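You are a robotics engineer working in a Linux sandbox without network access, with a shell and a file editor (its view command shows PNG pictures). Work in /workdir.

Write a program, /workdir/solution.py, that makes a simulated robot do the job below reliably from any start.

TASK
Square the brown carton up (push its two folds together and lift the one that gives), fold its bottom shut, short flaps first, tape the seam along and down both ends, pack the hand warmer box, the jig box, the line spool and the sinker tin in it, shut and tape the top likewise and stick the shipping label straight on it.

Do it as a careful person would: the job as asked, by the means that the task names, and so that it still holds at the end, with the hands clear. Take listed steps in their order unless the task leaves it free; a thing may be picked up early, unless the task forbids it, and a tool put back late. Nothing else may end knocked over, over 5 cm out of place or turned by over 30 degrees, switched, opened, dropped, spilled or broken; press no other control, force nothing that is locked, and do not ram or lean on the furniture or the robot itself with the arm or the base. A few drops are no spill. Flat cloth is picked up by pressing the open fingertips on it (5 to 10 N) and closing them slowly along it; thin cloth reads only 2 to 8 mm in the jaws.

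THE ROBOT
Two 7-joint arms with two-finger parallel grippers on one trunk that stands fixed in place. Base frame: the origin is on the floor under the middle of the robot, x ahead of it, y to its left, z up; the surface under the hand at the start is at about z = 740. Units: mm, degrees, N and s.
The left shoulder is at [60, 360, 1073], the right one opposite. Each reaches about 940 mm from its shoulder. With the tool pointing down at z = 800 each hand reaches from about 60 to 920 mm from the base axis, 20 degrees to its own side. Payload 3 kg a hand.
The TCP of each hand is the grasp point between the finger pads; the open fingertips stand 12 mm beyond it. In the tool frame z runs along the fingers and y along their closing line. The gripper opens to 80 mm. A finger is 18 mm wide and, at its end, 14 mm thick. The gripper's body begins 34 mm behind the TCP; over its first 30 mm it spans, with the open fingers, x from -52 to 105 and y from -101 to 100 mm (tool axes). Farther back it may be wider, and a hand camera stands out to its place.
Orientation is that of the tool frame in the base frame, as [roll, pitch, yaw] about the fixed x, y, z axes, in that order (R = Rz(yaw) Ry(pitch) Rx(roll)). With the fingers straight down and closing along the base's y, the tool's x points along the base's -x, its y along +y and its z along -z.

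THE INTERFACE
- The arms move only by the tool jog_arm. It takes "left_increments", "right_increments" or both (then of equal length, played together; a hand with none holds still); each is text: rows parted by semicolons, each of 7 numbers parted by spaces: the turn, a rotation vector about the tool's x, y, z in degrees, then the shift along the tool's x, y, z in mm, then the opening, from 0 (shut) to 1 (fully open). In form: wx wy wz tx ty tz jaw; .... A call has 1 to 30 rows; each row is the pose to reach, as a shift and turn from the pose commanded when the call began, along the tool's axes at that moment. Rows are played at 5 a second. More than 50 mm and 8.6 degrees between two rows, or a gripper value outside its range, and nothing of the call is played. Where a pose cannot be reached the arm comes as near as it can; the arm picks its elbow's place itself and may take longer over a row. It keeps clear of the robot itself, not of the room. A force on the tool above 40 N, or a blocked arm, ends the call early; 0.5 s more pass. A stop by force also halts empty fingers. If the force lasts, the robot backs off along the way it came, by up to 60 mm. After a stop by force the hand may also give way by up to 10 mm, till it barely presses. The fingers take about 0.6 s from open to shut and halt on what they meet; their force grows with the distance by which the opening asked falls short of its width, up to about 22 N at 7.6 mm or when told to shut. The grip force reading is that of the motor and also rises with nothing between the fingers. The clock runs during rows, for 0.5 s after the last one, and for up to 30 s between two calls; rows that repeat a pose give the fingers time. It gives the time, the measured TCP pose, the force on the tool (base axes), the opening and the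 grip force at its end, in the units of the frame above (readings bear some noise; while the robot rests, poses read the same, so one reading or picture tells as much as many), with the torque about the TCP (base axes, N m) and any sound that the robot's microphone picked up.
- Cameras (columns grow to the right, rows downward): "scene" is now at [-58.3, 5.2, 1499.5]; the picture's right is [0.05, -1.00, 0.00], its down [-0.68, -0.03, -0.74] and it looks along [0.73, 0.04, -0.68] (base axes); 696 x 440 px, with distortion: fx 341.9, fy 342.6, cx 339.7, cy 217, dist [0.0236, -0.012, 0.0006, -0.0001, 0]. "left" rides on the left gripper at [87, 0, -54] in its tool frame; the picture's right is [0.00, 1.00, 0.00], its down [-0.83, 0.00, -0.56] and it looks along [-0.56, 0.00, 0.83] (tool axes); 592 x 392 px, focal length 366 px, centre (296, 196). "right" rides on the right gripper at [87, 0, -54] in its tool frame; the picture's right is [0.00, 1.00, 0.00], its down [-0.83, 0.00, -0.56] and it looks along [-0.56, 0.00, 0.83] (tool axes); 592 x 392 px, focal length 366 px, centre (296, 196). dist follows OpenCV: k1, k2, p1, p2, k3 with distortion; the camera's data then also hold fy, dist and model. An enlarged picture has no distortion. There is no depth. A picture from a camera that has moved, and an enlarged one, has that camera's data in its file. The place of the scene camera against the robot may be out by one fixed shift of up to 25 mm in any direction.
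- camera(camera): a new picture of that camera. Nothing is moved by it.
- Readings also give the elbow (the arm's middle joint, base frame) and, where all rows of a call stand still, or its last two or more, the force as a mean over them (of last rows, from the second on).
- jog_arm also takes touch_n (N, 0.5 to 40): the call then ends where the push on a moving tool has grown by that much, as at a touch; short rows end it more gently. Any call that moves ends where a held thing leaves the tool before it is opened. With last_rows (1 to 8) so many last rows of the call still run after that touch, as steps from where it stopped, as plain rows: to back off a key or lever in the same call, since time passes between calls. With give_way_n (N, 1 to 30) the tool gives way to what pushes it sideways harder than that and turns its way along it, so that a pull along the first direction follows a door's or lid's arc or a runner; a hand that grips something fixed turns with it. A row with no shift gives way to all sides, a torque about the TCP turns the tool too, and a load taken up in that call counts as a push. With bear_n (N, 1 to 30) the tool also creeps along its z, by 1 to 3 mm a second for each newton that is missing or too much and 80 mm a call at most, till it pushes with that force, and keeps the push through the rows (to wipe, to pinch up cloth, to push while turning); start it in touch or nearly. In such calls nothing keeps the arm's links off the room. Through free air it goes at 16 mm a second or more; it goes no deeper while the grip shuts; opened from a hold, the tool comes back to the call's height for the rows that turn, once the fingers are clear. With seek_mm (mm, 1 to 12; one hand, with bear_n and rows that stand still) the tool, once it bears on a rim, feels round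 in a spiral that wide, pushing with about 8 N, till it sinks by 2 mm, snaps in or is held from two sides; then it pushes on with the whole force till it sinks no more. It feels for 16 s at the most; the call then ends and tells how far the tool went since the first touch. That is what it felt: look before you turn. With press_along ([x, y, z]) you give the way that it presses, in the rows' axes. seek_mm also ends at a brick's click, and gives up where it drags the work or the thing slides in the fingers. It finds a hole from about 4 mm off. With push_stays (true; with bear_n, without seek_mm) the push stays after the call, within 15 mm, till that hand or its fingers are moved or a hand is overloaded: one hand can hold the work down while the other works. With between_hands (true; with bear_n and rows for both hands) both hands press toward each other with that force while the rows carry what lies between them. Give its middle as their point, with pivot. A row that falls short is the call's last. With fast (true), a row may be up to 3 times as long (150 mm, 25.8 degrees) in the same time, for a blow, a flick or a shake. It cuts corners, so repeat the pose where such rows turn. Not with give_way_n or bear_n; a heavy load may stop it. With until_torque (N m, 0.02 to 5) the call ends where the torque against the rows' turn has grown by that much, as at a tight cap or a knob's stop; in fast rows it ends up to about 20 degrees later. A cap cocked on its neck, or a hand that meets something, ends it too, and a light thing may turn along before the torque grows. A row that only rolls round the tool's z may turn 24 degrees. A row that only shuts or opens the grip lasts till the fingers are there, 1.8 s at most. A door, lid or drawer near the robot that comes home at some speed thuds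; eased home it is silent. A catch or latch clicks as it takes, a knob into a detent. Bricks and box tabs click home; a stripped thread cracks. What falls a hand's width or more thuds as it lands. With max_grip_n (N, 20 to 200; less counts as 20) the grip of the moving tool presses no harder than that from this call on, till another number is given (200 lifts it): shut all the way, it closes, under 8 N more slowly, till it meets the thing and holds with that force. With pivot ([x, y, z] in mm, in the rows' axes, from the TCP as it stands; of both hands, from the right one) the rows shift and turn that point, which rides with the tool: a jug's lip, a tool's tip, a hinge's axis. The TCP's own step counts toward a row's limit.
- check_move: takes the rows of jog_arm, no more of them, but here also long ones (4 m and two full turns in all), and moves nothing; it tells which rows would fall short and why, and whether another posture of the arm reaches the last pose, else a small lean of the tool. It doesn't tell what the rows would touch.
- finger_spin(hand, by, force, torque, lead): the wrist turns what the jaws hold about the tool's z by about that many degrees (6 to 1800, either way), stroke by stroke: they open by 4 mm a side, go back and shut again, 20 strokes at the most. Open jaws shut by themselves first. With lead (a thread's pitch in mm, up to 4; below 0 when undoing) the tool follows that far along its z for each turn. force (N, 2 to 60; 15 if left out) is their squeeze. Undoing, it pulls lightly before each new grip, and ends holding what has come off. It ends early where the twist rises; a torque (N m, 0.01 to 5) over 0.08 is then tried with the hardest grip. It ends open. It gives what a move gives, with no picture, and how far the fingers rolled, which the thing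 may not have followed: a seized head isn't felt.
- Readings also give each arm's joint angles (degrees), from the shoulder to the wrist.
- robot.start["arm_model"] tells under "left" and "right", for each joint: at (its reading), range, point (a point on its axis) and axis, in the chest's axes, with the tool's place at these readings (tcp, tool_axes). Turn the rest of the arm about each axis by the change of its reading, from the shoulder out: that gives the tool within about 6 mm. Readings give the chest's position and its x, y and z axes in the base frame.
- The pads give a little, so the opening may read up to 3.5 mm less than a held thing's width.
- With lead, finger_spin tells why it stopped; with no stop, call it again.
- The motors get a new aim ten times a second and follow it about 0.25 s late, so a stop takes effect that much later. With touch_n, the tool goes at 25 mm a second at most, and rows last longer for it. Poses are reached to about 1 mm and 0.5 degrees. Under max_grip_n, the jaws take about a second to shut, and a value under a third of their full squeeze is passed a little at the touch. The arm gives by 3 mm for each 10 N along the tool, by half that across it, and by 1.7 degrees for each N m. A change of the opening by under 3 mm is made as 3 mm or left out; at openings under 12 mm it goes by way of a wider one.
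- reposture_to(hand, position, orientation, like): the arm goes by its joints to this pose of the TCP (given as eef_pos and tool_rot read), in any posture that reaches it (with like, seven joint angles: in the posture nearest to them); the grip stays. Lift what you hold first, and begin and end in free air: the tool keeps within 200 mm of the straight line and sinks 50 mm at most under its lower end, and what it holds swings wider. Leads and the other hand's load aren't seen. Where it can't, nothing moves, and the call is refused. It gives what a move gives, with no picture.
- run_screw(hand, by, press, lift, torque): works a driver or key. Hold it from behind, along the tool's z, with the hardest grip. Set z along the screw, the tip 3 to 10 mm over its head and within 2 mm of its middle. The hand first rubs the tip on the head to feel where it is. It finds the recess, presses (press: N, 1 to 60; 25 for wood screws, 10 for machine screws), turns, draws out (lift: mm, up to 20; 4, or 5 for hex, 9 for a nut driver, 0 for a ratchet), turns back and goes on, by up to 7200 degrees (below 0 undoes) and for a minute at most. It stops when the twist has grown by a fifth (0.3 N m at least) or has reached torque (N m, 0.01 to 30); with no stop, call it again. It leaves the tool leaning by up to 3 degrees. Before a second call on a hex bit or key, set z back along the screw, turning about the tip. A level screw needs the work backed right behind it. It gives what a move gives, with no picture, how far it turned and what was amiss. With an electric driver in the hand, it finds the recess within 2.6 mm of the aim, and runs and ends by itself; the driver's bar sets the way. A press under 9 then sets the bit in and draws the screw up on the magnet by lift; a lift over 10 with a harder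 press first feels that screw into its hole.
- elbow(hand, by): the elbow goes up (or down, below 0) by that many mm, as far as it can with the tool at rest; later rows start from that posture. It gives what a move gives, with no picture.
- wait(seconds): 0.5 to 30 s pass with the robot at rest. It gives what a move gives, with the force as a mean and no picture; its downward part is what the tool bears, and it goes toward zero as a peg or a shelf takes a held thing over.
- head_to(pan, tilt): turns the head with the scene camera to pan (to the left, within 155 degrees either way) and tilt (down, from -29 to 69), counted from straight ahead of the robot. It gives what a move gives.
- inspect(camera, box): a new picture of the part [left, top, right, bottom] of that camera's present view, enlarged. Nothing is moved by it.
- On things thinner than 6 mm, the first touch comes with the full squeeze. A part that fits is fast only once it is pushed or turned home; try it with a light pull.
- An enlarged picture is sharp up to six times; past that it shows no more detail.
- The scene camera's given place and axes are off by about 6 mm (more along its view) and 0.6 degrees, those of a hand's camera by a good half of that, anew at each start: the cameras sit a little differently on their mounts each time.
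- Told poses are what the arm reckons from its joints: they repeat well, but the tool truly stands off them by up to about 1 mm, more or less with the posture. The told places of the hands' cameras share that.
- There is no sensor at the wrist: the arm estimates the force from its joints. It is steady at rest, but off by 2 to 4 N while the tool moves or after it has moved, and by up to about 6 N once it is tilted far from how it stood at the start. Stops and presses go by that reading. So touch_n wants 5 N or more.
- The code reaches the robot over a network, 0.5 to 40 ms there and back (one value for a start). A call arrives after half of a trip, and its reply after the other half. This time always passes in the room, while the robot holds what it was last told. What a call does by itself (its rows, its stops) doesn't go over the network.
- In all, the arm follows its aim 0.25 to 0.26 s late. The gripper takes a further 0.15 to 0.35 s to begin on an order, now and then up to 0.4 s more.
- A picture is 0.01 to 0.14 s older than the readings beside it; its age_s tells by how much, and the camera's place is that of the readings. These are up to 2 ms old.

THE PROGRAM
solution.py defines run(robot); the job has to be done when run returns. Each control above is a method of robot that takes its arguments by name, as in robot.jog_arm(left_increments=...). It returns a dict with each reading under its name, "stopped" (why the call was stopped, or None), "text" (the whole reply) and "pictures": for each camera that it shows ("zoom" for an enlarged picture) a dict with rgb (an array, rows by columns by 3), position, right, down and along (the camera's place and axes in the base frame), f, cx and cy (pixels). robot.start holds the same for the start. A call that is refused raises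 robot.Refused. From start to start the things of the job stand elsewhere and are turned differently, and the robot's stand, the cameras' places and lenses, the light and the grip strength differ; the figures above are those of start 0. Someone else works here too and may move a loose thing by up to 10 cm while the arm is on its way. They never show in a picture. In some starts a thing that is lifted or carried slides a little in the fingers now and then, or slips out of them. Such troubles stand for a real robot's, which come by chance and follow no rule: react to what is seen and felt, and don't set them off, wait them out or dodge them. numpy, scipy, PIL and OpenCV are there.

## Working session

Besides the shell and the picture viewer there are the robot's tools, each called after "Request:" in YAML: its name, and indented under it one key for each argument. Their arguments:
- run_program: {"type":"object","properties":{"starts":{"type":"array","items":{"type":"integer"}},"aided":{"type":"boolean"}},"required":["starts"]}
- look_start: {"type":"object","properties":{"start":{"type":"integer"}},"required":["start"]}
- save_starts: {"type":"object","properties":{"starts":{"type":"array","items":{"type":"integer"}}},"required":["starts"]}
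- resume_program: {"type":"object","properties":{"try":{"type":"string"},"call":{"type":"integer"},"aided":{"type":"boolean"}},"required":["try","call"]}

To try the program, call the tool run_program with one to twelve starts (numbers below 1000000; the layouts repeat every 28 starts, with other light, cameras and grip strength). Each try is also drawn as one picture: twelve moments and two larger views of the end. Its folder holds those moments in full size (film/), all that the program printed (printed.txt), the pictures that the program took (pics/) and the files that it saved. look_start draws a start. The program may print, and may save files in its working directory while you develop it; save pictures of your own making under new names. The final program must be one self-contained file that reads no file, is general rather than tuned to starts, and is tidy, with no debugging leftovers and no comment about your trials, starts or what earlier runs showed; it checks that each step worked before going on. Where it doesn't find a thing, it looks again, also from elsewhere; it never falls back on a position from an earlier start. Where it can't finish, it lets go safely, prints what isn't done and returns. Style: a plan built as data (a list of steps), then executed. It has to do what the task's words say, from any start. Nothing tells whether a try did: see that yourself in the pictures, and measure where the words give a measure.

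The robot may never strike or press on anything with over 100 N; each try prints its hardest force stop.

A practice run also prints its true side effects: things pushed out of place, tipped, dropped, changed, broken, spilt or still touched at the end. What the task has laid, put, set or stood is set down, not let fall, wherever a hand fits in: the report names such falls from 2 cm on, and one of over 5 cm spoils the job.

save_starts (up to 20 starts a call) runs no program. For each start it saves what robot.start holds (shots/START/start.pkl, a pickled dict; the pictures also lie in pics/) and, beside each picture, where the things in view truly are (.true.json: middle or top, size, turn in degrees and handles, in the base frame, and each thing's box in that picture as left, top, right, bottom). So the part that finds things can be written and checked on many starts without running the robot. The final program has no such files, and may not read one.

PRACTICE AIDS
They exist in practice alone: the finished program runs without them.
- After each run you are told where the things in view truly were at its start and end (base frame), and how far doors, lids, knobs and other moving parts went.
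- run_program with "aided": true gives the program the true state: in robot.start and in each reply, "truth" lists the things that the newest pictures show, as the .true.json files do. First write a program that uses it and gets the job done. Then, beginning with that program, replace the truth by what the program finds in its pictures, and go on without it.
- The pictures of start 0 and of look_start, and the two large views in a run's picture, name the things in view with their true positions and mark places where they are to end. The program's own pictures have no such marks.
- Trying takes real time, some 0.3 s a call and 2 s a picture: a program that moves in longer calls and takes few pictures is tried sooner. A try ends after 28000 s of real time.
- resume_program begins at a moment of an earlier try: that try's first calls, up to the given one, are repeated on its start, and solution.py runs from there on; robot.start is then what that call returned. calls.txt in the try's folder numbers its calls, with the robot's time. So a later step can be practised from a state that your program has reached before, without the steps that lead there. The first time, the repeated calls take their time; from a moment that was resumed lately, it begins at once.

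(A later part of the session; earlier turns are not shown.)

View /workdir/pics/m1.png

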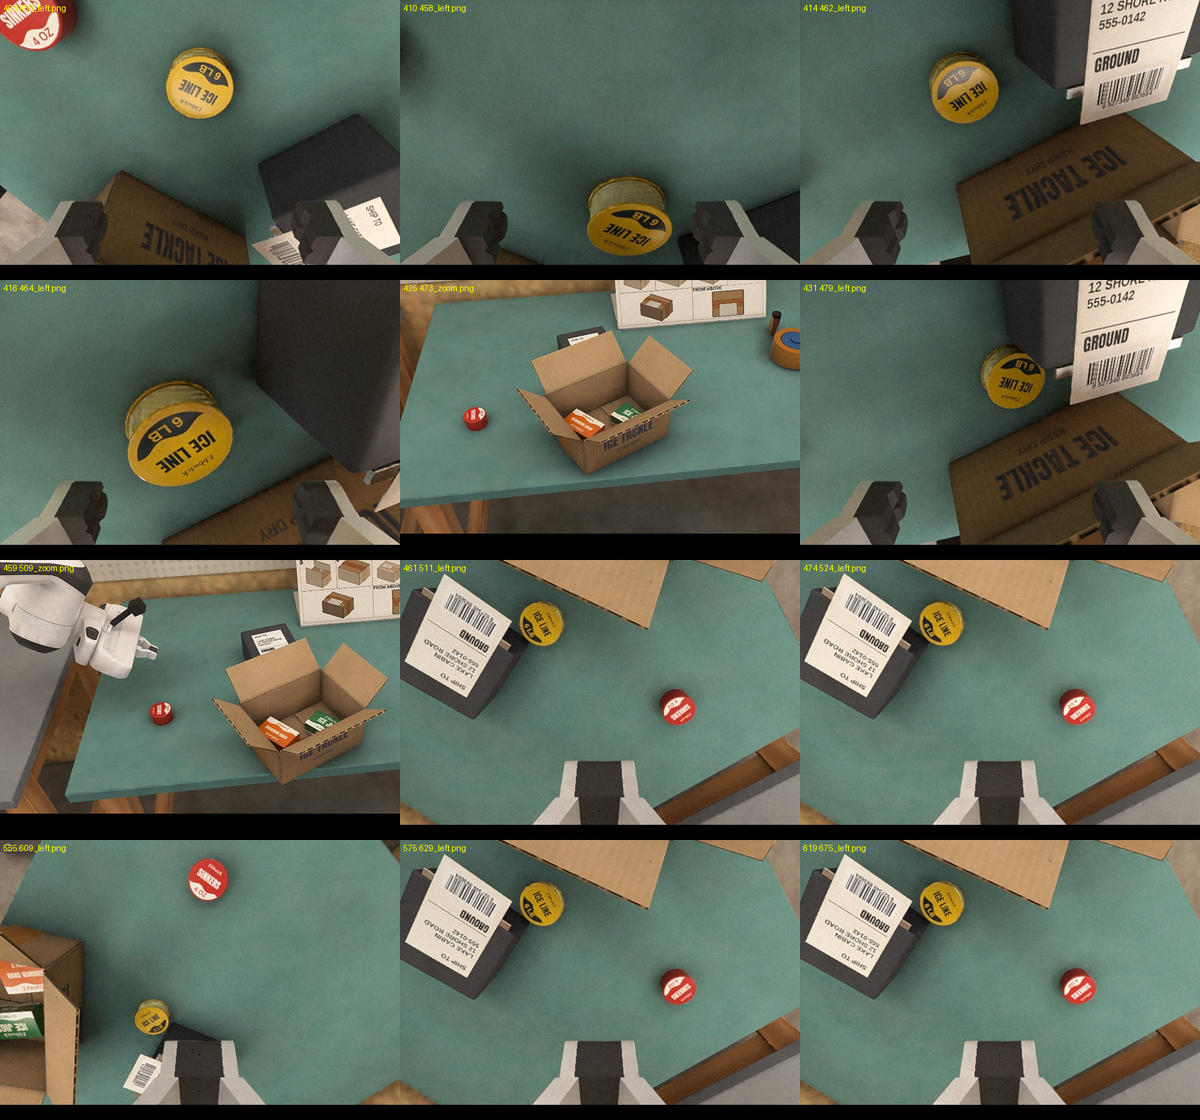

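View /workdir/pics/m.png

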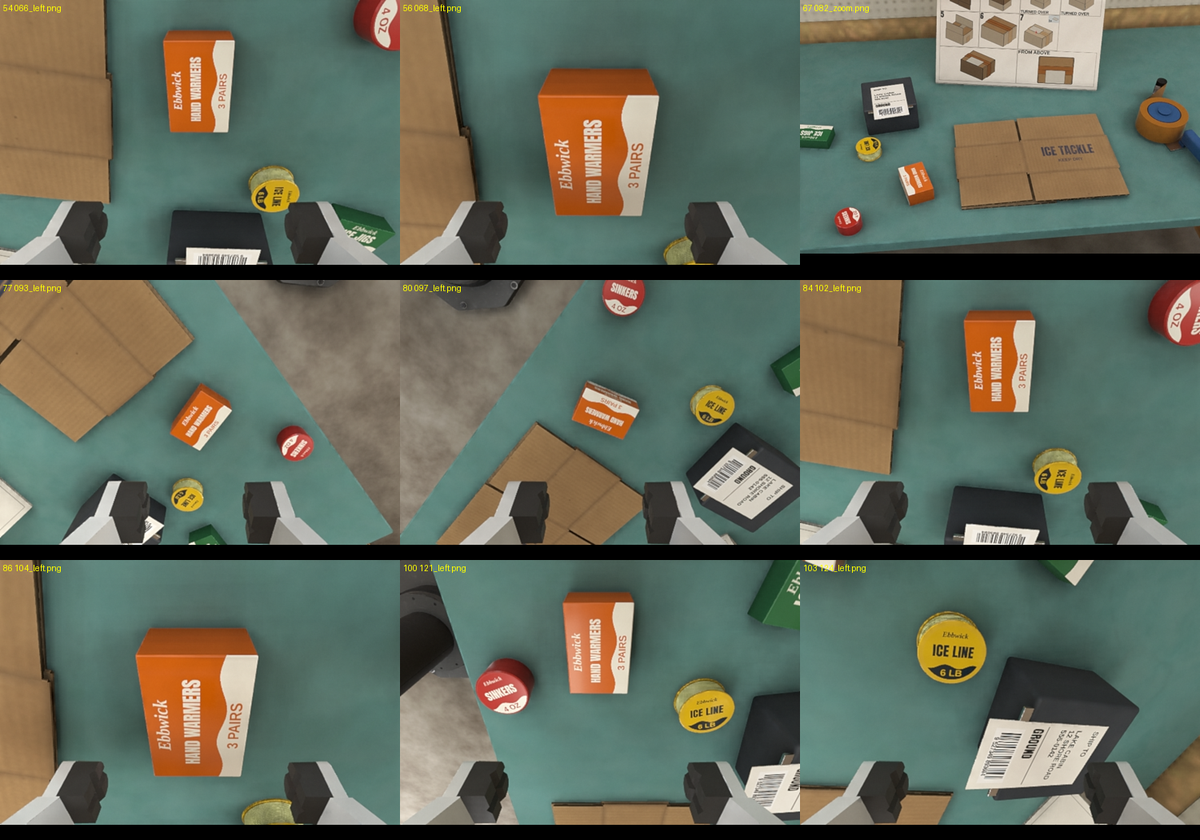

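```bash
cd /workdir && grep -n "^ROLLS" src/*.py; grep -n "def grasps" -A42 src/e_work.py; grep -n "def hand_balls" -A16 src/a_core.py; awk '/^7[0-9] |^8[0-9] |^9[0-9] |TROUBLE/{p=1} /^10[0-9] /{exit} p' runs/109_start150/log.txt | cut -c1-190 | head -50; grep -l "fingers missed" runs/*/printed.txt | wc -l; grep -h -o "fingers missed the [a-z ]*" runs/0[89]*/printed.txt runs/1*/printed.txt | sort | uniq -c
```

```text
src/e_work.py:6:ROLLS = (0, -9, 9, -17, 17)
184:    def grasps(name, spot, rolls=(0,), grasp=GUN_GRASP):
185-        if name == GUN:
186-            return [gun_grasp_pose(spot, grasp, roll) for roll in rolls]
187-        item = ITEMS[name]
188-        return [item_grasp(item, spot, turn, roll) for roll in rolls
189-                for turn in range(0, 360, 30 if item.round else 180)]
190-
191-    @staticmethod
192-    def hand_room(pose, boxes):
193-        """The gap between obstacles and a hand that comes straight down to a pose."""
194-        balls = placed(hand_balls(pose.jaw), pose.p, pose.R)
195-        return gap_to(np.vstack([balls + (0, 0, up, 0) for up in range(0, 131, 26)]), boxes)
196-
197-    def best_grasp(self, name, poses):
198-        """Worth and index of the pose with room for the hand, within easy reach, and upright if it can be."""
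199-        hand, boxes = self.hand_for(name), self.mover.boxes(ignore=(name,))
200-        carton = self.mover.obstacles[CARTON]
201-        worths = [min(self.hand_room(pose, boxes), self.hand_room(pose, carton) / 2, 8) * 3
202-                  - 50 * abs(pose.R[2, 1]) - angle_between(pose.R, DOWN) / 30 for pose in poses]
203-        worths = self.mover.whim(len(poses)) + worths
204-        return max((worths[k] + min(self.mover.choose(**{hand: [poses[k].raised(130), poses[k]]})[0], 15), k)
205-                   for k in np.argsort(worths)[::-1][:8])
206-
207-    def leeway(self, name, *where):
208-        """The margin of room and of reach at the best of some grasps."""
209-        poses = self.grasps(name, *where)
210-        pose = poses[self.best_grasp(name, poses)[1]]
211-        return min(self.hand_room(pose, self.mover.boxes(ignore=(name,))) + 2,
212-                   self.mover.choose(**{self.hand_for(name): [pose.raised(130), pose]})[0] + 5)
213-
214-    def suits(self, name, spot):
215-        return all(self.leeway(name, spot, (0,), grasp) >= 0 for grasp in (GUN_GRASP, self.grasp))
216-
217-    def is_clear(self, name, spot, avoid, gap):
218-        """Whether a thing there is out of the way, and can be taken while the carton stands open."""
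219-        spots = [self.site] + [self.carton] * (self.form.z == UPRIGHT)
220-        spread = [carton_box(spot.level(UPRIGHT), 58, 72) for spot in spots]
221-        return (gap_to(avoid, self.boxes(name, spot)) > gap
222-                and max(self.hand_room(pose, spread) for pose in self.grasps(name, spot)) > gap + 10)
223-
224-    @staticmethod
225-    def thickness(name):
226-        return GUN_WIDTH if name == GUN else ITEMS[name].width if name in ITEMS else 0
--
291:        def grasps():
292-            return self.grasps(name, self.spots[name], rolls, self.grasp)
293-
294-        def stays(within):
295-            spot = self.spots[name]
296-            if not self.locate(name, [self.eyes.whole(hand)]):
297-                self.forget(name)
298-                return False
299-            return math.dist(self.spots[name].p, spot.p) < within and abs(self.spots[name].yaw - spot.yaw) < within
300-
301-        mover, hand = self.mover, self.hand_for(name)
302-        choice = self.best_grasp(name, grasps())[1]
303-        grasp = grasps()[choice]
304-        mover.begin(**{hand: [grasp.raised(170 if name == GUN else 130), grasp]})
305-        if not stays(12):
306-            return None
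307-        spot, grasp = self.spots[name], grasps()[choice]
308-        mover.move(**{hand: [grasp.raised(100), grasp.raised(40)]}, step=30)
309-        if name not in self.tipped and not stays(8):
310-            mover.shift(hand, Z * 100)
311-            return None
312-        self.note(name, spot)
313-        return grasp
314-
315-    def pick_up(self, name, rolls):
316-        """Lifts a thing; False if it wasn't where it had been."""
317-        mover, hand = self.mover, self.hand_for(name)
318-        grasp = self.approach(name, rolls)
319-        if not grasp:
320-            return False
321-        if mover.move(**{hand: [grasp]}, touch=9):
322-            if mover.aim[hand].p[2] > grasp.p[2] + (2 if name == GUN else 5):
323-                self.cramped.add(name)
324-                raise Trouble("the hand came down on something beside the %s" % name)
325-            mover.shift(hand, Z)
326-        mover.grip(**{hand: 0.0})
327-        if abs(mover.gap(hand) - self.thickness(name)) > 6:
328-            mover.grip(**{hand: grasp.jaw})
329-            raise Trouble("the fingers missed the %s" % name)
330-        self.held[hand], self.taken_from[name] = name, self.spots[name]
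331-        self.cramped.discard(name)
332-        if name == GUN:
333-            self.gun_home = self.spots[GUN] if self.gun_at_home else self.gun_home
168:def hand_balls(jaw):
169-    side = 40 * jaw + 7
170-    return np.vstack([
171-        rod((0, -80, -55), (0, 80, -55), 23), rod((0, -75, -85), (0, 75, -85), 26),
172-        rod((30, 0, -70), (88, 0, -64), 19), rod((-36, 0, -58), (-36, 0, -70), 18),
173-        rod((0, side, -30), (0, side, 3), 10), rod((0, -side, -30), (0, -side, 3), 10)])
174-
175-
176-def placed(balls, p, R):
177-    return np.column_stack([p + balls[:, :3] @ R.T, balls[:, 3]])
178-
179-
180-class Arm:
181-    """Kinematics of one arm; joint angles come in rows of seven."""
182-
183-    def __init__(self, hand):
184-        self.side = 1 if hand == "right" else -1
70 t0 cam {'camera': 'left'} |  | taken
71 t102 jog l4 q-39,24,53,126,-28,43,-58 | L 595,234,903 F-1,-2,0 g76 R 660,-542,1076 F2,0,-1 g80 | 
72 t103 rep l q-14,27,28,115,-3,41,-25 d1 | L 644,204,883 F-0,-1,0 g76 R 660,-542,1076 F2,1,-2 g80 | 
73 t105 rep l q11,31,3,104,22,40,7 d1 | L 704,168,893 F-1,-0,1 g76 R 660,-542,1076 F1,2,-2 g80 | 
74 t0 cam {'camera': 'left'} |  | taken
75 t106 jog l4 q10,41,5,102,23,32,4 | L 704,168,804 F-1,-1,0 g76 R 660,-542,1076 F0,2,-2 g80 | 
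76 t0 cam {'camera': 'left'} |  | taken
77 t108 jog l1 q10,45,6,101,23,30,2 | L 704,168,767 F-0,-0,1 g76 R 660,-542,1076 F1,2,-3 g80 | stopped in row 1 (left hand): the force on the tool changed by as much as was asked; the comman
78 t109 jog l1 q10,45,6,101,23,30,2 | L 704,168,768 F-1,-1,1 g76 R 661,-542,1076 F1,2,-3 g80 | 
79 t111 jog l4 q9,45,6,101,23,30,2 | L 706,169,776 F1,0,12 g0 R 660,-542,1076 F2,1,-2 g80 | 
80 t114 jog l4 q9,44,6,101,23,30,2 | L 706,169,776 F1,-2,-0 g78 R 660,-542,1076 F2,1,-1 g80 | 
# TROUBLE the fingers missed the line spool
81 t117 jog l9 q10,28,4,104,20,44,8 | L 702,178,926 F-1,-1,-0 g78 R 661,-542,1076 F3,2,-1 g80 | 
82 t118 rep l q17,-4,-12,119,11,58,-32 d5 | L 614,288,1117 F1,-1,-2 g78 R 661,-541,1076 F2,1,-1 g80 | 
83 t120 rep l q24,-36,-28,133,3,73,-71 d0 | L 466,383,1198 F0,-2,-0 g78 R 661,-541,1076 F2,2,-1 g80 | 
84 t123 rep r q-17,1,6,103,-7,87,-45 d2 | L 466,383,1198 F0,-1,0 g78 R 577,-483,1156 F2,-0,-1 g80 | 
85 t124 rep r q8,-29,-25,128,8,77,-86 d0 | L 466,382,1198 F1,-2,0 g78 R 466,-463,1198 F1,0,2 g80 | 
86 t0 ins {'camera': 'scene', 'box': [246, 121, 462, 287]} |  | 2.66 times; it has an f, cx and cy of its own
87 t0 ins {'camera': 'left', 'box': [132, 108, 464, 364]} |  | 1.53 times; it has an f, cx and cy of its own
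88 t0 ins {'camera': 'right', 'box': [50, 23, 460, 339]} |  | 1.24 times; it has an f, cx and cy of its own
# fit 179745 0.97 0.002
#   C 652 -127 90 1 -1 0 1 0  
89 t0 ins {'camera': 'scene', 'box': [187, 79, 541, 351]} |  | 1.63 times; it has an f, cx and cy of its own
90 t128 rep l q12,-11,-8,122,-3,63,-36 d0 | L 577,332,1142 F-1,-1,-1 g78 R 466,-463,1198 F1,1,2 g80 | 
91 t130 rep l q-0,13,12,111,-9,54,-1 d1 | L 662,249,1014 F-0,-2,0 g78 R 466,-463,1198 F1,2,1 g80 | 
92 t132 rep l q-12,37,33,101,-16,44,34 d0 | L 704,150,894 F0,-1,-1 g78 R 466,-463,1198 F2,2,1 g80 | 
93 t0 cam {'camera': 'left'} |  | taken
94 t133 jog l4 q-8,46,27,100,-19,36,35 | L 701,151,803 F-0,-2,0 g78 R 467,-463,1198 F1,1,1 g80 | 
95 t0 cam {'camera': 'left'} |  | taken
96 t135 jog l1 q-6,50,25,98,-20,33,35 | L 701,150,764 F-1,-2,1 g78 R 466,-463,1198 F1,1,1 g80 | 
97 t137 jog l4 q-6,50,25,98,-20,33,35 | L 701,150,764 F-1,-2,1 g54 R 466,-463,1198 F1,1,1 g80 | 
98 t139 jog l4 q-7,47,26,100,-18,35,35 | L 701,151,794 F-0,-2,-0 g54 R 466,-463,1198 F0,2,1 g80 | 
99 t140 jog l4 q-11,37,32,101,-15,44,34 | L 700,151,894 F-0,-1,-1 g54 R 467,-463,1198 F-0,1,0 g80 | 
7
      7 fingers missed the line spool
      1 fingers missed the sinker tin
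```

```bash
cd /workdir && ls && ls dev | head -80 && wc -l src/*.py && cat mk.sh fin.sh
```

```text
dev
fin.sh
ksearch.py
lay.py
mk.sh
mont.py
pics
runs
shots
solution.py
src
start0
tab.py
util.py
a1.py
a2.py
all28.py
b1.py
base.py
c1.py
c2.py
c3.py
c_full.py
col.py
crop.py
d1.py
d10.py
d2.py
d3.py
d4.py
d5.py
d6.py
d7.py
d8.py
d9.py
e1.py
e2.py
ed.py
ends.py
endwall.py
f1.py
fd.py
fd2.py
final_v1.py
final_v2.py
final_v3.py
final_v4.py
final_v5.py
final_v6.py
free.py
free2.py
g1.py
g2.py
g3.py
g4.py
g5.py
g6.py
gunfit.py
gunfit2.py
gunfits.pkl
gunset.pkl
gunset.py
gunset2.pkl
job.py
k1.py
k10.py
k11.py
k12.py
k13.py
k14.py
k2.py
k3.py
k4.py
k5.py
k6.py
k7.py
k8.py
k9.py
lab.py
lab2.py
lab3.py
lean.py
lean2.py
lg.sh
look1.py
look2.py
look3.py
map.py
mc28.py
mm.py
old
p0.py
pc.py
pf.py
   638 src/a_core.py
   549 src/b_things.py
   392 src/c_seeing.py
   262 src/d_job.py
   918 src/e_work.py
    11 src/f_run.py
    51 src/z_aid.py
    76 src/z_run.py
  2897 total
#!/bin/bash
# mk.sh LAST TRIES [run step]
cd /workdir
R=None; [ -n "$3" ] && R="'$(ls -d /workdir/runs/$3*)/state$4.pkl'"
{ cat src/a_core.py src/b_things.py src/c_seeing.py src/d_job.py src/e_work.py src/z_aid.py src/z_run.py; echo "LAST=$1; TRIES=$2; RESUME=$R; AT=${5:-0}; PATCH=\"$6\""; } > solution.py
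python -c "import ast;ast.parse(open('solution.py').read())"
#!/bin/bash
cd /workdir
cat src/a_core.py src/b_things.py src/c_seeing.py src/d_job.py src/e_work.py src/f_run.py | grep -v "^ *if DEV:" > solution.py
python -c "import ast;ast.parse(open('solution.py').read())"
```

```bash
cd /workdir && sed -n 150,470p src/e_work.py
```

```text
            footprint(lying_box(lying)), footprint(carton_box(self.site.level(UPRIGHT), spread=75))])

    def free_spot(self, name, avoid):
        """A near place for a thing that is out of the way, and where it can be put and taken again."""
        now = self.spots.get(name) or Spot(self.mover.aim[self.hand_for(name)].p, 0).level(KINDS[name].z)
        shoulder = ARMS[self.hand_for(name)].shoulder
        yaws = (10, -60, 70) if name == GUN else (0,) if ITEMS[name].round else (0, 90)
        spots = [Spot(vec(x, y, now.p[2]), yaw) for x in range(400, 881, 15) for y in range(-860, 501, 15)
                 for yaw in yaws if 380 < math.dist((x, y), shoulder[:2]) < 790]
        spots.sort(key=lambda spot: math.dist(spot.p, now.p))
        for room, gap in ((35, 20), (22, 13), (10, 7)):
            for spot in spots:
                if self.is_free(name, spot, room) and self.is_clear(name, spot, avoid, gap) and self.suits(name, spot):
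                    return spot
        raise Trouble("there is no free place for the %s" % name)

    def is_free(self, name, spot, room):
        """Whether a thing there is on the table and has room round it, and its neighbours can still be taken."""
        boxes = self.boxes(name, spot)
        if self.on_table(spot.p) < 0 or any(self.on_table(corner) < 15 for box in boxes for corner in box.corners()):
            return False
        ground = np.vstack([*map(footprint, boxes)])
        return (gap_to(ground, self.mover.boxes(ignore=(name, CARTON))) > room
                and gap_to(ground, self.mover.boxes(ignore=(name, CARTON, *ITEMS))) > 2.5 * room
                and all(any(self.hand_room(pose, boxes) > 4 for pose in self.grasps(key, self.spots[key]))
                        for key in {*ITEMS} & {*self.spots} - {name}))

    # ---- taking and putting

    @staticmethod
    def hand_for(name):
        return "right" if name == GUN else "left"

    @staticmethod
    def grasps(name, spot, rolls=(0,), grasp=GUN_GRASP):
        if name == GUN:
            return [gun_grasp_pose(spot, grasp, roll) for roll in rolls]
        item = ITEMS[name]
        return [item_grasp(item, spot, turn, roll) for roll in rolls
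                for turn in range(0, 360, 30 if item.round else 180)]

    @staticmethod
    def hand_room(pose, boxes):
        """The gap between obstacles and a hand that comes straight down to a pose."""
        balls = placed(hand_balls(pose.jaw), pose.p, pose.R)
        return gap_to(np.vstack([balls + (0, 0, up, 0) for up in range(0, 131, 26)]), boxes)

    def best_grasp(self, name, poses):
        """Worth and index of the pose with room for the hand, within easy reach, and upright if it can be."""
        hand, boxes = self.hand_for(name), self.mover.boxes(ignore=(name,))
        carton = self.mover.obstacles[CARTON]
        worths = [min(self.hand_room(pose, boxes), self.hand_room(pose, carton) / 2, 8) * 3
                  - 50 * abs(pose.R[2, 1]) - angle_between(pose.R, DOWN) / 30 for pose in poses]
        worths = self.mover.whim(len(poses)) + worths
        return max((worths[k] + min(self.mover.choose(**{hand: [poses[k].raised(130), poses[k]]})[0], 15), k)
                   for k in np.argsort(worths)[::-1][:8])

    def leeway(self, name, *where):
        """The margin of room and of reach at the best of some grasps."""
        poses = self.grasps(name, *where)
        pose = poses[self.best_grasp(name, poses)[1]]
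        return min(self.hand_room(pose, self.mover.boxes(ignore=(name,))) + 2,
                   self.mover.choose(**{self.hand_for(name): [pose.raised(130), pose]})[0] + 5)

    def suits(self, name, spot):
        return all(self.leeway(name, spot, (0,), grasp) >= 0 for grasp in (GUN_GRASP, self.grasp))

    def is_clear(self, name, spot, avoid, gap):
        """Whether a thing there is out of the way, and can be taken while the carton stands open."""
        spots = [self.site] + [self.carton] * (self.form.z == UPRIGHT)
        spread = [carton_box(spot.level(UPRIGHT), 58, 72) for spot in spots]
        return (gap_to(avoid, self.boxes(name, spot)) > gap
                and max(self.hand_room(pose, spread) for pose in self.grasps(name, spot)) > gap + 10)

    @staticmethod
    def thickness(name):
        return GUN_WIDTH if name == GUN else ITEMS[name].width if name in ITEMS else 0

    def holds(self, hand):
        return self.mover.gap(hand) > self.thickness(self.held[hand]) - 6

    def check_hold(self, hand):
        if not self.holds(hand):
            raise Trouble("the %s isn't in the fingers" % self.held[hand])

    def topple(self, name):
        """Lays a thing that has landed on its edge flat again; the gun on its plate if the arm allows."""
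        hand, spot, boxes = self.hand_for(name), self.spots[name], self.mover.boxes(ignore=(name,))
        R = yawed(spot.yaw) @ self.tipped[name].rest
        if name == GUN:
            middle, thickness = spot.p + R @ ROLL, ROLL_WIDTH
            boxes += self.mover.obstacles[GUN][:2]
        else:
            middle, thickness = spot.p, ITEMS[name].height
        scripts = [topple_script(hand, middle, thickness, R[:, 2] * way, side) for way in (-1, 1) for side in (1, -1)]
        worths = [min(self.margin(script), gap_to(sweep(script), boxes) + 15) for script in scripts]
        if name == GUN and max(worths[:2]) > 0:
            del worths[2:]
        if DEV: print('topple',np.round(worths))
        if max(worths) < -4:
            self.draw_out(name)
        else:
            self.mover.perform(scripts[np.argmax(worths)])
            self.forget(name)

    def top_of(self, name):
        spot, kind = self.spots[name], self.tipped.get(name, KINDS[name])
        if name != GUN:
            return spot.at(up=kind.z - TABLE)
        roll = spot.p + yawed(spot.yaw) @ kind.rest @ ROLL
        return roll + Z * (55 if kind.on_edge else 27 if name in self.tipped else 23)

    def draw_out(self, name):
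        """Draws a thing that the fingers can't get round to where they can."""
        def way_room(end):
            return min(gap_to(footprint(box._replace(centre=box.centre + (end.p - spot.p) * share)), boxes)
                       for box in self.boxes(name, spot) for share in (0.3, 0.65, 1))

        def worth(end):
            grasps = self.gun_grasps() if name == GUN else [None]
            return max(self.leeway(name, end, ROLLS, grasp) for grasp in grasps) - math.dist(end.p, spot.p) / 40

        hand, spot, boxes = self.hand_for(name), self.spots[name], self.mover.boxes(ignore=(name,))
        top = self.top_of(name)
        ends = [spot._replace(p=spot.p + heading(way) * length) for way in range(0, 360, 30) for length in (60, 120)]
        ends = [end for end in ends if self.on_table(end.p) > 70 and way_room(end) >= min(way_room(spot), 0)]
        shift = max(ends, key=worth, default=spot).p - spot.p
        scripts = [draw_script(hand, top, shift, yaw, lean) for lean in (10, 25, 40, 55) for yaw in range(0, 360, 30)]
        worths = [min(gap_to(sweep(script), boxes), 8) + min(self.margin(script), 10) for script in scripts]
        script = scripts[np.argmax(self.mover.whim(len(scripts)) + worths)]
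        if DEV: print('draw',spot.p.round(),round(spot.yaw),top.round(),shift.round(),len(ends),round(max(worths)),round(self.margin(script)))
        if not ends or self.margin(script) < -4:
            self.forget(name)
            raise Trouble("the %s lies where the hand can't get at it" % name)
        self.mover.perform(script)
        self.cramped.discard(name)
        if not self.examine(name, top + shift):
            self.forget(name)

    def approach(self, name, rolls):
        """Brings the open hand close over a thing, looking on the way; its grasp, or None if it isn't there."""
        def grasps():
            return self.grasps(name, self.spots[name], rolls, self.grasp)

        def stays(within):
            spot = self.spots[name]
            if not self.locate(name, [self.eyes.whole(hand)]):
                self.forget(name)
                return False
            return math.dist(self.spots[name].p, spot.p) < within and abs(self.spots[name].yaw - spot.yaw) < within

        mover, hand = self.mover, self.hand_for(name)
        choice = self.best_grasp(name, grasps())[1]
        grasp = grasps()[choice]
        mover.begin(**{hand: [grasp.raised(170 if name == GUN else 130), grasp]})
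        if not stays(12):
            return None
        spot, grasp = self.spots[name], grasps()[choice]
        mover.move(**{hand: [grasp.raised(100), grasp.raised(40)]}, step=30)
        if name not in self.tipped and not stays(8):
            mover.shift(hand, Z * 100)
            return None
        self.note(name, spot)
        return grasp

    def pick_up(self, name, rolls):
        """Lifts a thing; False if it wasn't where it had been."""
        mover, hand = self.mover, self.hand_for(name)
        grasp = self.approach(name, rolls)
        if not grasp:
            return False
        if mover.move(**{hand: [grasp]}, touch=9):
            if mover.aim[hand].p[2] > grasp.p[2] + (2 if name == GUN else 5):
                self.cramped.add(name)
                raise Trouble("the hand came down on something beside the %s" % name)
            mover.shift(hand, Z)
        mover.grip(**{hand: 0.0})
        if abs(mover.gap(hand) - self.thickness(name)) > 6:
            mover.grip(**{hand: grasp.jaw})
            raise Trouble("the fingers missed the %s" % name)
        self.held[hand], self.taken_from[name] = name, self.spots[name]
        self.cramped.discard(name)
        if name == GUN:
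            self.gun_home = self.spots[GUN] if self.gun_at_home else self.gun_home
            self.gun_at_home, self.gun_seen = False, self.eyes.whole(hand)
        self.forget(name)
        mover.load[hand] = gun_load(self.grasp) if name == GUN else item_load(ITEMS[name])
        mover.shift(hand, Z * 30, step=8)
        mover.shift(hand, Z * 100, step=25)
        self.check_hold(hand)
        return True

    def turning_place(self):
        """Scripts for turning the gun over, low above a free part of the table if they can be."""
        boxes = self.mover.boxes()
        places = itertools.product((1020, 1100, 1180), range(-200, 401, 75), range(450, 701, 50), (80, 110), (1, -1))
        for z, y, x, yaw, side in places:
            handle = Spot(vec(x, y, z), yaw)
            if self.on_table(handle.p) > 70 and self.extent.distance(handle.level(TABLE).p) > 110:
                scripts = turning_scripts(handle, side)
                room = np.vstack([sweep(sum(scripts, [])), rod(handle.p, handle.at(up=-130), 90)])
                if gap_to(room, boxes) > 25 and self.margin(sum(scripts, [])) > 6:
                    return scripts
        raise Trouble("there is no room to turn the tape gun over")

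    def turn_gun_over(self):
        give, take_back, leave = self.turning_place()
        self.mover.begin(**outline(give + take_back))
        self.check_hold("right")
        for script, hand in ((give[1:], "left"), (take_back, "right")):
            self.mover.perform(script, True)
            self.held[hand] = GUN
            self.check_hold(hand)
            self.let_go(other(hand), 0.6)
        self.grasp = overturned(self.grasp)
        self.mover.load["right"] = gun_load(self.grasp)
        self.mover.perform(leave, True)

    def gun_grasps(self):
        return OVERTURNED_GRASPS if GUN in self.tipped else GUN_GRASPS

    def rearrange(self, name):
        """Gets a thing that can't be taken in the usual way to a better place; the gun by another grasp."""
        def leeway(grasp):
            return min(self.leeway(GUN, self.spots[GUN], ROLLS, grasp), 5)

        if name == GUN:
            self.grasp = max(self.gun_grasps(), key=leeway)
        if name != GUN or leeway(self.grasp) < 5 * (name in self.cramped):
            self.draw_out(name)
        elif self.pick_up(GUN, ROLLS):
            if self.grasp is OVERTURNED_GRASPS[0]:
                self.turn_gun_over()
            self.put_down(GUN)

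    def take(self, name):
        rolls = (0,) if name == GUN else ROLLS
        for _ in range(10):
            if name in self.held.values():
                return
            self.grasp = GUN_GRASP
            if name not in self.spots:
                self.find(name)
            if name not in self.tipped and self.leeway(name, self.spots[name], rolls) >= 6 * (name in self.cramped):
                self.pick_up(name, rolls)
            elif self.shove_off(name):
                self.cramped.discard(name)
            elif name in self.tipped and self.tipped[name].on_edge:
                self.topple(name)
            else:
                self.rearrange(name)
        if name not in self.held.values():
            raise Trouble("the %s can't be taken" % name)

    def let_go(self, hand, jaw):
        self.mover.grip(**{hand: jaw})
        self.held[hand] = self.mover.load[hand] = None

    def put(self, name, spot):
        mover, hand = self.mover, self.hand_for(name)
        poses = self.grasps(name, spot, (0,), self.grasp)
        pose = poses[self.best_grasp(name, poses)[1]]
        shut = pose.opened(0.0)
        mover.begin(**{hand: [shut.raised(130), shut]})
        self.check_hold(hand)
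        mover.move(**{hand: [shut.raised(30)]}, step=25)
        mover.move(**{hand: [shut.raised(-8 if name == GUN else -1)]}, touch=8)
        self.let_go(hand, pose.jaw)
        if name == GUN and is_overturned(self.grasp):
            self.tipped[GUN] = rests(GUN)[-1]
        self.note(name, spot)
        mover.shift(hand, Z * 40, step=15)
        mover.shift(hand, Z * (130 if name == GUN else 90))
        if not self.locate(name, [self.eyes.whole(hand)]) or math.dist(self.spots[name].p, spot.p) > 25:
            raise Trouble("the %s isn't where it was put" % name)
        self.gun_at_home |= spot is self.gun_home and name not in self.tipped

    def resting_place(self, name):
        """A place out of the way for a thing; the gun's own, unless that is needed or hard to reach."""
        avoid = np.vstack([self.reserved, footprint(self.extent)])
        if name == GUN and gap_to(avoid, gun_boxes(self.gun_home)) > 5 and self.suits(GUN, self.gun_home):
            return self.gun_home
        return self.free_spot(name, avoid)

    def put_down(self, name):
        self.put(name, self.resting_place(name))

    def make_room(self, *balls):
        """Moves loose things out of the given room, and out of the room that is reserved."""
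        avoid = np.vstack([self.reserved, *balls])
        for _ in range(8):
            names = [name for name in (*ITEMS, GUN) if name in self.spots
                     and not self.is_clear(name, self.spots[name], avoid, 5)]
            if not names:
                return
            name = max(names, key=lambda name: self.best_grasp(name, self.grasps(name, self.spots[name]))[0])
            self.take(name)
            self.put(name, self.free_spot(name, np.vstack([avoid, footprint(self.extent)])))
        raise Trouble("things keep getting in the way")

    # ---- the carton

    def ready(self, script_for, form=None, spot=None):
        """Brings the hands to the start of a script and sees that the carton is still there."""
        for _ in range(3):
            script = script_for(self.carton)
            self.mover.begin(**outline(script))
            if self.carton_unmoved():
                self.expect(form or self.form, spot)
                return script[1:]
            self.see_carton()
        raise Trouble("the carton doesn't stay where it is")

    def rework(self, script_for, form=None, spot=None):
        """Plays a script on the carton, and looks at what came of it."""
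        self.make_room(sweep(script_for(self.carton)))
        self.mover.perform(self.ready(script_for, form, spot), True)
        self.arrive()
        self.see_carton()

    def square_up(self):
```

```bash
cd /workdir && grep -n "GRIP_DEPTH\|ROLLS\|def item_grasp\|def draw_script\|def topple_script\|ITEMS = \|Item(" src/*.py; sed -n '/^class Item/,/^def hand_balls/p' src/b_things.py | head -80; sed -n '/^def item_grasp/,/^def gun_/p' src/b_things.py | head -90
```

```text
src/b_things.py:35:class Item(NamedTuple):
src/b_things.py:45:ITEMS = {"hand warmer box": Item(80, 52, 34, False, "orange", 0),
src/b_things.py:46:         "jig box": Item(85, 50, 26, False, "green", 1),
src/b_things.py:47:         "line spool": Item(54, 54, 24, True, "yellow", 0),
src/b_things.py:48:         "sinker tin": Item(49, 49, 28, True, "red", 1)}
src/b_things.py:49:GRIP_DEPTH = 12.0
src/b_things.py:439:def topple_script(hand, middle, thickness, way, side):
src/b_things.py:453:def draw_script(hand, top, shift, yaw, lean):
src/b_things.py:463:def item_grasp(item, spot, turn, roll):
src/b_things.py:466:    return Pose(spot.at(up=item.height / 2 - GRIP_DEPTH) - R[:, 2] * 12, R, min(1.0, (item.width + 24) / 80))
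src/b_things.py:470:    reach, z = (item.length - item.width) / 2, item.height / 2 - GRIP_DEPTH + 12
src/b_things.py:480:    return Pose(middle - R[:, 2] * (item.height / 2 - GRIP_DEPTH + 12), R, 0.0)
src/e_work.py:6:ROLLS = (0, -9, 9, -17, 17)
src/e_work.py:270:            return max(self.leeway(name, end, ROLLS, grasp) for grasp in grasps) - math.dist(end.p, spot.p) / 40
src/e_work.py:374:            return min(self.leeway(GUN, self.spots[GUN], ROLLS, grasp), 5)
src/e_work.py:380:        elif self.pick_up(GUN, ROLLS):
src/e_work.py:386:        rolls = (0,) if name == GUN else ROLLS
class Item(NamedTuple):
    length: float
    width: float
    height: float
    round: bool
    colour: str
    row: int


# The items are packed in two rows, each of a box and a round thing.
ITEMS = {"hand warmer box": Item(80, 52, 34, False, "orange", 0),
         "jig box": Item(85, 50, 26, False, "green", 1),
         "line spool": Item(54, 54, 24, True, "yellow", 0),
         "sinker tin": Item(49, 49, 28, True, "red", 1)}
GRIP_DEPTH = 12.0

# The tape gun's frame: x from the handle to the roller, z along the roller's axis.
ROLLER, ROLLER_RADIUS, GUN_WIDTH = vec(141.5, -50.5, 0), 12.0, 22.0
HANDLE, ROLL, ROLL_WIDTH = vec(-48, -18, -2.5), vec(37, 7.5, 0), 50.0
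GUN_GRASPS = [Pose(HANDLE + Z * 10.5, frame(vec(sind(lean), 0, -cosd(lean)), y=Y * side))
              for lean, side in ((32, -1), (5, -1), (5, 1), (-12, 1))]
GUN_GRASP = GUN_GRASPS[0]
GUN_BALLS = np.vstack([rod((-140, -18, 0), (-20, -18, 0), 19), rod((100, -28, 0), ROLLER, 22),
                       [(37 + 28 * cosd(a), 7.5 + 28 * sind(a), 0, 30) for a in range(0, 360, 45)]])


def gun_boxes(gun):
    parts = [(-87, -18, 0, 134, 24, 46), (120, -35, 0, 68, 56, 58)]
    parts += [(37, 7.5, turn, 102, 44, 58) for turn in (0, 45, 90, 135)]
    return [standing_box(gun.at(x, -y), gun.yaw + turn, *size) for x, y, turn, *size in parts]


def feeder_boxes(feeder):
    return [standing_box(feeder.p, feeder.yaw, 118, 120, 75)]


def label_boxes(label):
    return [standing_box(label.p, label.yaw, LABEL_LENGTH, LABEL_WIDTH, 76)]


def item_boxes(item, spot):
    if item.round:
        return [standing_box(spot.p, yaw, item.length * 0.92, item.width * 0.4, item.height)
                for yaw in (0, 45, 90, 135)]
    return [standing_box(spot.p, spot.yaw, item.length, item.width, item.height)]


def flat_box(flat):
    return standing_box(flat.at(-75), flat.yaw, 354, 254, 12)


def lying_box(carton):
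    return standing_box(carton.p, carton.yaw, 207, 254, 157)


def carton_box(carton, flaps=FLAP, spread=0.0):
    height = carton.p[2] + LONG_CREASE + flaps - TABLE
    return standing_box(carton.p, carton.yaw, 207 + 2 * spread, 157 + 2 * spread, height)


# ---------------------------------------------------------------- scripts of poses

def together(pairs, **options):
    left, right = zip(*pairs)
    return dict(left=list(left), right=list(right), **options)


def fold_block(flat, offset, lean, back=0.0, up=0.0):
    """The left fingertips on the table against the flat carton's left fold."""
    R = frame(-Z * cosd(lean) - flat.along * sind(lean), x=flat.along)
    tip = flat.at(102 + back, offset, 4 + up + 18 * (sind(lean) - sind(12)))
    return Pose(tip - R @ vec(-9, 0, 12), R, 0.75)


def fold_lift(flat, offset, angle, back=0.0, up=0.0):
    """The right hand's outer pad on the right fold, as that swings up about its crease."""
    R = frame(-Z * cosd(10) + flat.along * sind(10), y=flat.along)
    lower = np.interp(angle, [15, 30, 55, 75, 90], [0, 4, 7, 12, 14])
    tip = flat.at(-100 - 150 * cosd(angle) - back, offset, 9.2 + 150 * sind(angle) - lower + up)
    return Pose(tip - R @ vec(0, -40, 12), R, 1.0)
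def item_grasp(item, spot, turn, roll):
    """The hand over an item, closing across it, with the fingertips a little below its top."""
    R = rot(Z, spot.yaw + turn) @ rot(X, roll) @ DOWN
    return Pose(spot.at(up=item.height / 2 - GRIP_DEPTH) - R[:, 2] * 12, R, min(1.0, (item.width + 24) / 80))


def item_load(item):
    reach, z = (item.length - item.width) / 2, item.height / 2 - GRIP_DEPTH + 12
    return rod((-reach, 0, z), (reach, 0, z), item.width / 2 + 6)


def packing_pose(carton, item):
    """The hand, turned along the carton's diagonal and leaning, as it lets go of an item."""
    along, left, yaw, pitch, roll, fall = (7, 39, -62, 21, 17, 22) if item.round else (49, -15, 115, 24, -19, 25)
    place = carton._replace(yaw=carton.yaw + 180 * item.row)
    R = rot(Z, place.yaw + yaw) @ rot(X, roll) @ rot(Y, pitch) @ DOWN
    middle = place.at(along, -left, item.height / 2 + fall - 45)
    return Pose(middle - R[:, 2] * (item.height / 2 - GRIP_DEPTH + 12), R, 0.0)


def packing_script(carton, item):
    pose = packing_pose(carton, item)
    return [dict(left=[pose.raised(150)]), dict(left=[pose.raised(40)], step=20), dict(left=[pose], step=3, touch=7)]


def label_pose(tip, ahead, tilt, side, jaw):
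    """The hand with one finger over and one under the label's end; side tells where its camera is."""
    R = frame(ahead * cosd(tilt) - Z * sind(tilt), x=np.cross(Z, ahead) * side)
    return Pose(tip - R[:, 2] * 12, R, jaw)


def peel_script(label, hand, side):
    """Pinches the end of the label that stands out of the feeder and peels it off upward."""
    near = label_pose(label.at(15 - LABEL_LENGTH / 2, 0, 4), label.along, 44, side, 0.52)
    pinch = zip((0, 0, 1, 5, 10, 14, 18, 22, 25, 26, 26), (0.35,) * 4 + (0.3, 0.2, 0.1, 0, 0, 0, 0))
    shut = near.opened(0.0)
    return [{hand: [near.backed(60).raised(50)]}, {hand: [near.backed(20), near], "touch": 12},
            {hand: [near.raised(up).opened(jaw) for up, jaw in pinch]},
            {hand: [shut.moved(label.along * 10 + Z * 60)], "step": 5},
            {hand: [shut.moved(label.along * -20 + Z * 200)], "step": 10}]


def held_label(along, aside, turn, droop=0.0):
    """The label's middle and axes in the hand's frame; its z goes toward the free end."""
    R = rot(X, droop) @ rot(Y, turn)
    return Pose(vec(aside, 0, 12) + R[:, 2] * (LABEL_FREE - LABEL_LENGTH / 2 + along), R)


def label_laid(carton, side, hold, slope):
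    """The hand with the label's free end on the carton and the label at a slope."""
    end = carton.at(-LABEL_LENGTH / 2, LABEL_OFFSET, 53)
    tip = end + (carton.along * cosd(slope) + Z * sind(slope)) * LABEL_FREE
    p, R, _ = label_pose(tip, -carton.along, 38, side, 0.0)
    held = held_label(*hold)
    return Pose(p + R @ (held_label(0, 0, 0).p - held.R.T @ held.p), R @ held.R.T, 0.0)


def dab(carton, along, up, jaw):
    R = frame(carton.along * sind(20) - Z * cosd(20), x=-carton.along)
    return top_press(carton, along, LABEL_OFFSET, R, jaw, up)


def facing(carton, hand):
    """The carton, with its long axis toward the side of a hand."""
    return carton._replace(yaw=carton.yaw + 180 * (hand == "right"))


def lay_script(carton, hand, side, hold=(0, 0, 0)):
    """Sets the label's free end down, lowers the rest, and holds it there while the fingers let go."""
    carton, helper = facing(carton, hand), other(hand)
    high, low = (label_laid(carton, side, hold, slope) for slope in (47, 20))
    return [{hand: [high.raised(60)], helper: [dab(carton, -110, 110, 0.45)]},
            {hand: [high.raised(6)], "step": 10}, {hand: [high.raised(-2)], "step": 2},
            {hand: [label_laid(carton, side, hold, slope) for slope in np.linspace(44, 20, 9)]},
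            {helper: [dab(carton, -42, 25, 0.45)], "step": 25}, {helper: [dab(carton, -42, -3, 0.45)], "step": 3},
            {hand: [low.opened(0.3)] * 4}, {hand: [low.opened(0.3).moved(carton.along * 40)], "step": 4},
            {hand: [low.opened(0.3).moved(carton.along * 140 + Z * 120)]}]


def dab_script(carton, hand):
    """The other hand presses the label on, place by place; wiping would drag the carton along."""
    carton = facing(carton, hand)
    ways = [[dab(carton, -42, 14, 0.45)]]
    for jaw, places in ((0.45, (-25, -8, 9, 26, 42, 52)), (0.0, (52, 35, 18, 0, -18, -35, -52)), (0.45, (-52,))):
        ways.append([dab(carton, places[0], 14, jaw)] * 4)
        ways.append([dab(carton, along, up, jaw) for along in places for up in (11, 5, 2, -0.5, -3, -3, -3, 11)])
    return [{other(hand): way} for way in ways + [[dab(carton, -60, 120, 0.45)]]]
```

```bash
cd /workdir && ./mk.sh 17 2 109_start142 17 507 "job.forget(GUN); job.gun_at_home=False" && ls runs | tail -30
```

```text
106_start123
107_start130
107_start131
107_start132
107_start133
107_start134
107_start135
107_start136
107_start137
107_start138
107_start139
107_start140
107_start141
108_start141
108_start142
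108_start143
108_start144
108_start146
108_start147
108_start148
108_start149
108_start150
108_start151
108_start152
108_start153
109_start142
109_start144
109_start150
110_start142
111_start142
```

Request:
resume_program:
  try: "108_start142"
  call: 506

```text
start 142: the program ran to its end; ended at 1135 s after 156 calls; force stops 0; side effects: hand warmer box was let fall 2 cm into its place; line spool was let fall 2 cm into its place; sinker tin was let fall 2 cm into its place; picture: runs/112_start142/film.png
truly, at the start (base frame, mm): brown carton middle [700.0, -175.0, 742.0], turned -90.0 degrees; hand warmer box middle [741.0, 0.0, 757.0], turned -15.0 degrees; brown carton inside top [655.0, -175.0, 818.0], turned -90.0 degrees; jig box middle [578.0, -2.0, 753.0], turned -20.0 degrees; line spool middle [732.0, 141.0, 752.0], turned 130.0 degrees; sinker tin middle [624.0, 101.0, 754.0], turned -124.0 degrees; shipping label middle [880.0, 47.0, 815.0], turned -60.0 degrees; brown carton back bottom flap middle [611.0, -325.0, 751.0], turned to 0.0 degrees (shut 90.0, open 0.0); brown carton right bottom flap middle [615.0, -350.0, 744.0], turned to -0.0 degrees (shut 90.0, open 0.0); brown carton front bottom flap middle [611.0, -175.0, 742.0], turned to 0.0 degrees (shut 90.0, open 0.0); brown carton back wall middle [700.0, -325.0, 751.0], turned to 178.0 degrees (shut 90.0, open 0.0); brown carton left bottom flap middle [615.0, -150.0, 748.0], turned to 0.0 degrees (shut 90.0, open 0.0); brown carton left wall middle [700.0, -150.0, 748.0], turned to 2.0 degrees (shut 90.0, open 0.0); brown carton back top flap middle [789.0, -325.0, 751.0], turned to 0.0 degrees (shut 90.0, open 0.0); brown carton front top flap middle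 [789.0, -175.0, 742.0], turned to 0.0 degrees (shut 90.0, open 0.0); brown carton left top flap middle [785.0, -150.0, 748.0], turned to 0.0 degrees (shut 90.0, open 0.0)
truly, at the end (base frame, mm): brown carton middle [691.0, -30.0, 792.0], turned -61.0 degrees; jig box middle [634.0, -126.0, 760.0], turned -132.0 degrees; shipping label middle [880.0, 47.0, 815.0], turned -60.0 degrees; brown carton right top flap middle [655.0, -123.0, 839.0], turned to 90.0 degrees (shut 90.0, open 0.0); brown carton right wall middle [674.0, -157.0, 792.0], turned to 89.6 degrees (shut 90.0, open 0.0); brown carton back top flap middle [590.0, -87.0, 843.0], turned to 90.2 degrees (shut 90.0, open 0.0); brown carton front top flap middle [657.0, -48.0, 843.0], turned to 90.3 degrees (shut 90.0, open 0.0); blue tape gun middle [763.0, -524.0, 769.0], turned 27.0 degrees; brown carton back wall middle [557.0, -106.0, 792.0], turned to 90.4 degrees (shut 90.0, open 0.0); brown carton left top flap middle [593.0, -12.0, 839.0], turned to 90.0 degrees (shut 90.0, open 0.0); leaflet middle [1080.0, -384.0, 873.0], turned -96.0 degrees; brown carton left wall middle [574.0, 21.0, 792.0], turned to 89.6 degrees (shut 90.0, open 0.0); label feeder middle [902.0, 60.0, 777.0], turned -60.0 degrees
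truly, parts that move: brown carton back bottom flap turns from 90 (shut) to 0 (open) degrees: 0 at the start, 0 to 90 on the way, 90 at the end; brown carton right bottom flap turns from 90 (shut) to 0 (open) degrees: -0 at the start, -0 to 89.7 on the way, 89.7 at the end; brown carton front bottom flap turns from 90 (shut) to 0 (open) degrees: 0 at the start, 0 to 0 on the way, 0 at the end; brown carton back wall turns from 90 (shut) to 0 (open) degrees: 178 at the start, 90.4 to 178 on the way, 90.4 at the end; brown carton left bottom flap turns from 90 (shut) to 0 (open) degrees: 0 at the start, 0 to 0 on the way, 0 at the end; brown carton left wall turns from 90 (shut) to 0 (open) degrees: 2 at the start, 2 to 89.6 on the way, 89.6 at the end; brown carton back top flap turns from 90 (shut) to 0 (open) degrees: 0 at the start, 0 to 90.3 on the way, 90.2 at the end; brown carton front top flap turns from 90 (shut) to 0 (open) degrees: 0 at the start, 0 to 90.3 on the way, 90.3 at the end
rests 2 40729/0.81/0.05 47606/0.86/0.03 60933/0.89/0.00 31712/0.80/0.09 topple [-696. -676.   17.   -4.]
rests 3 19812/0.35/0.00 10732/0.25/0.01 11654/0.34/0.03 32501/0.63/0.00 drift 2 1.5 -0.8 -0.0 -0.3 -0.3 -0.4 -0.1 -5.7 -0.2 cccoff 0/49 -0/48 17@507 snap;
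```

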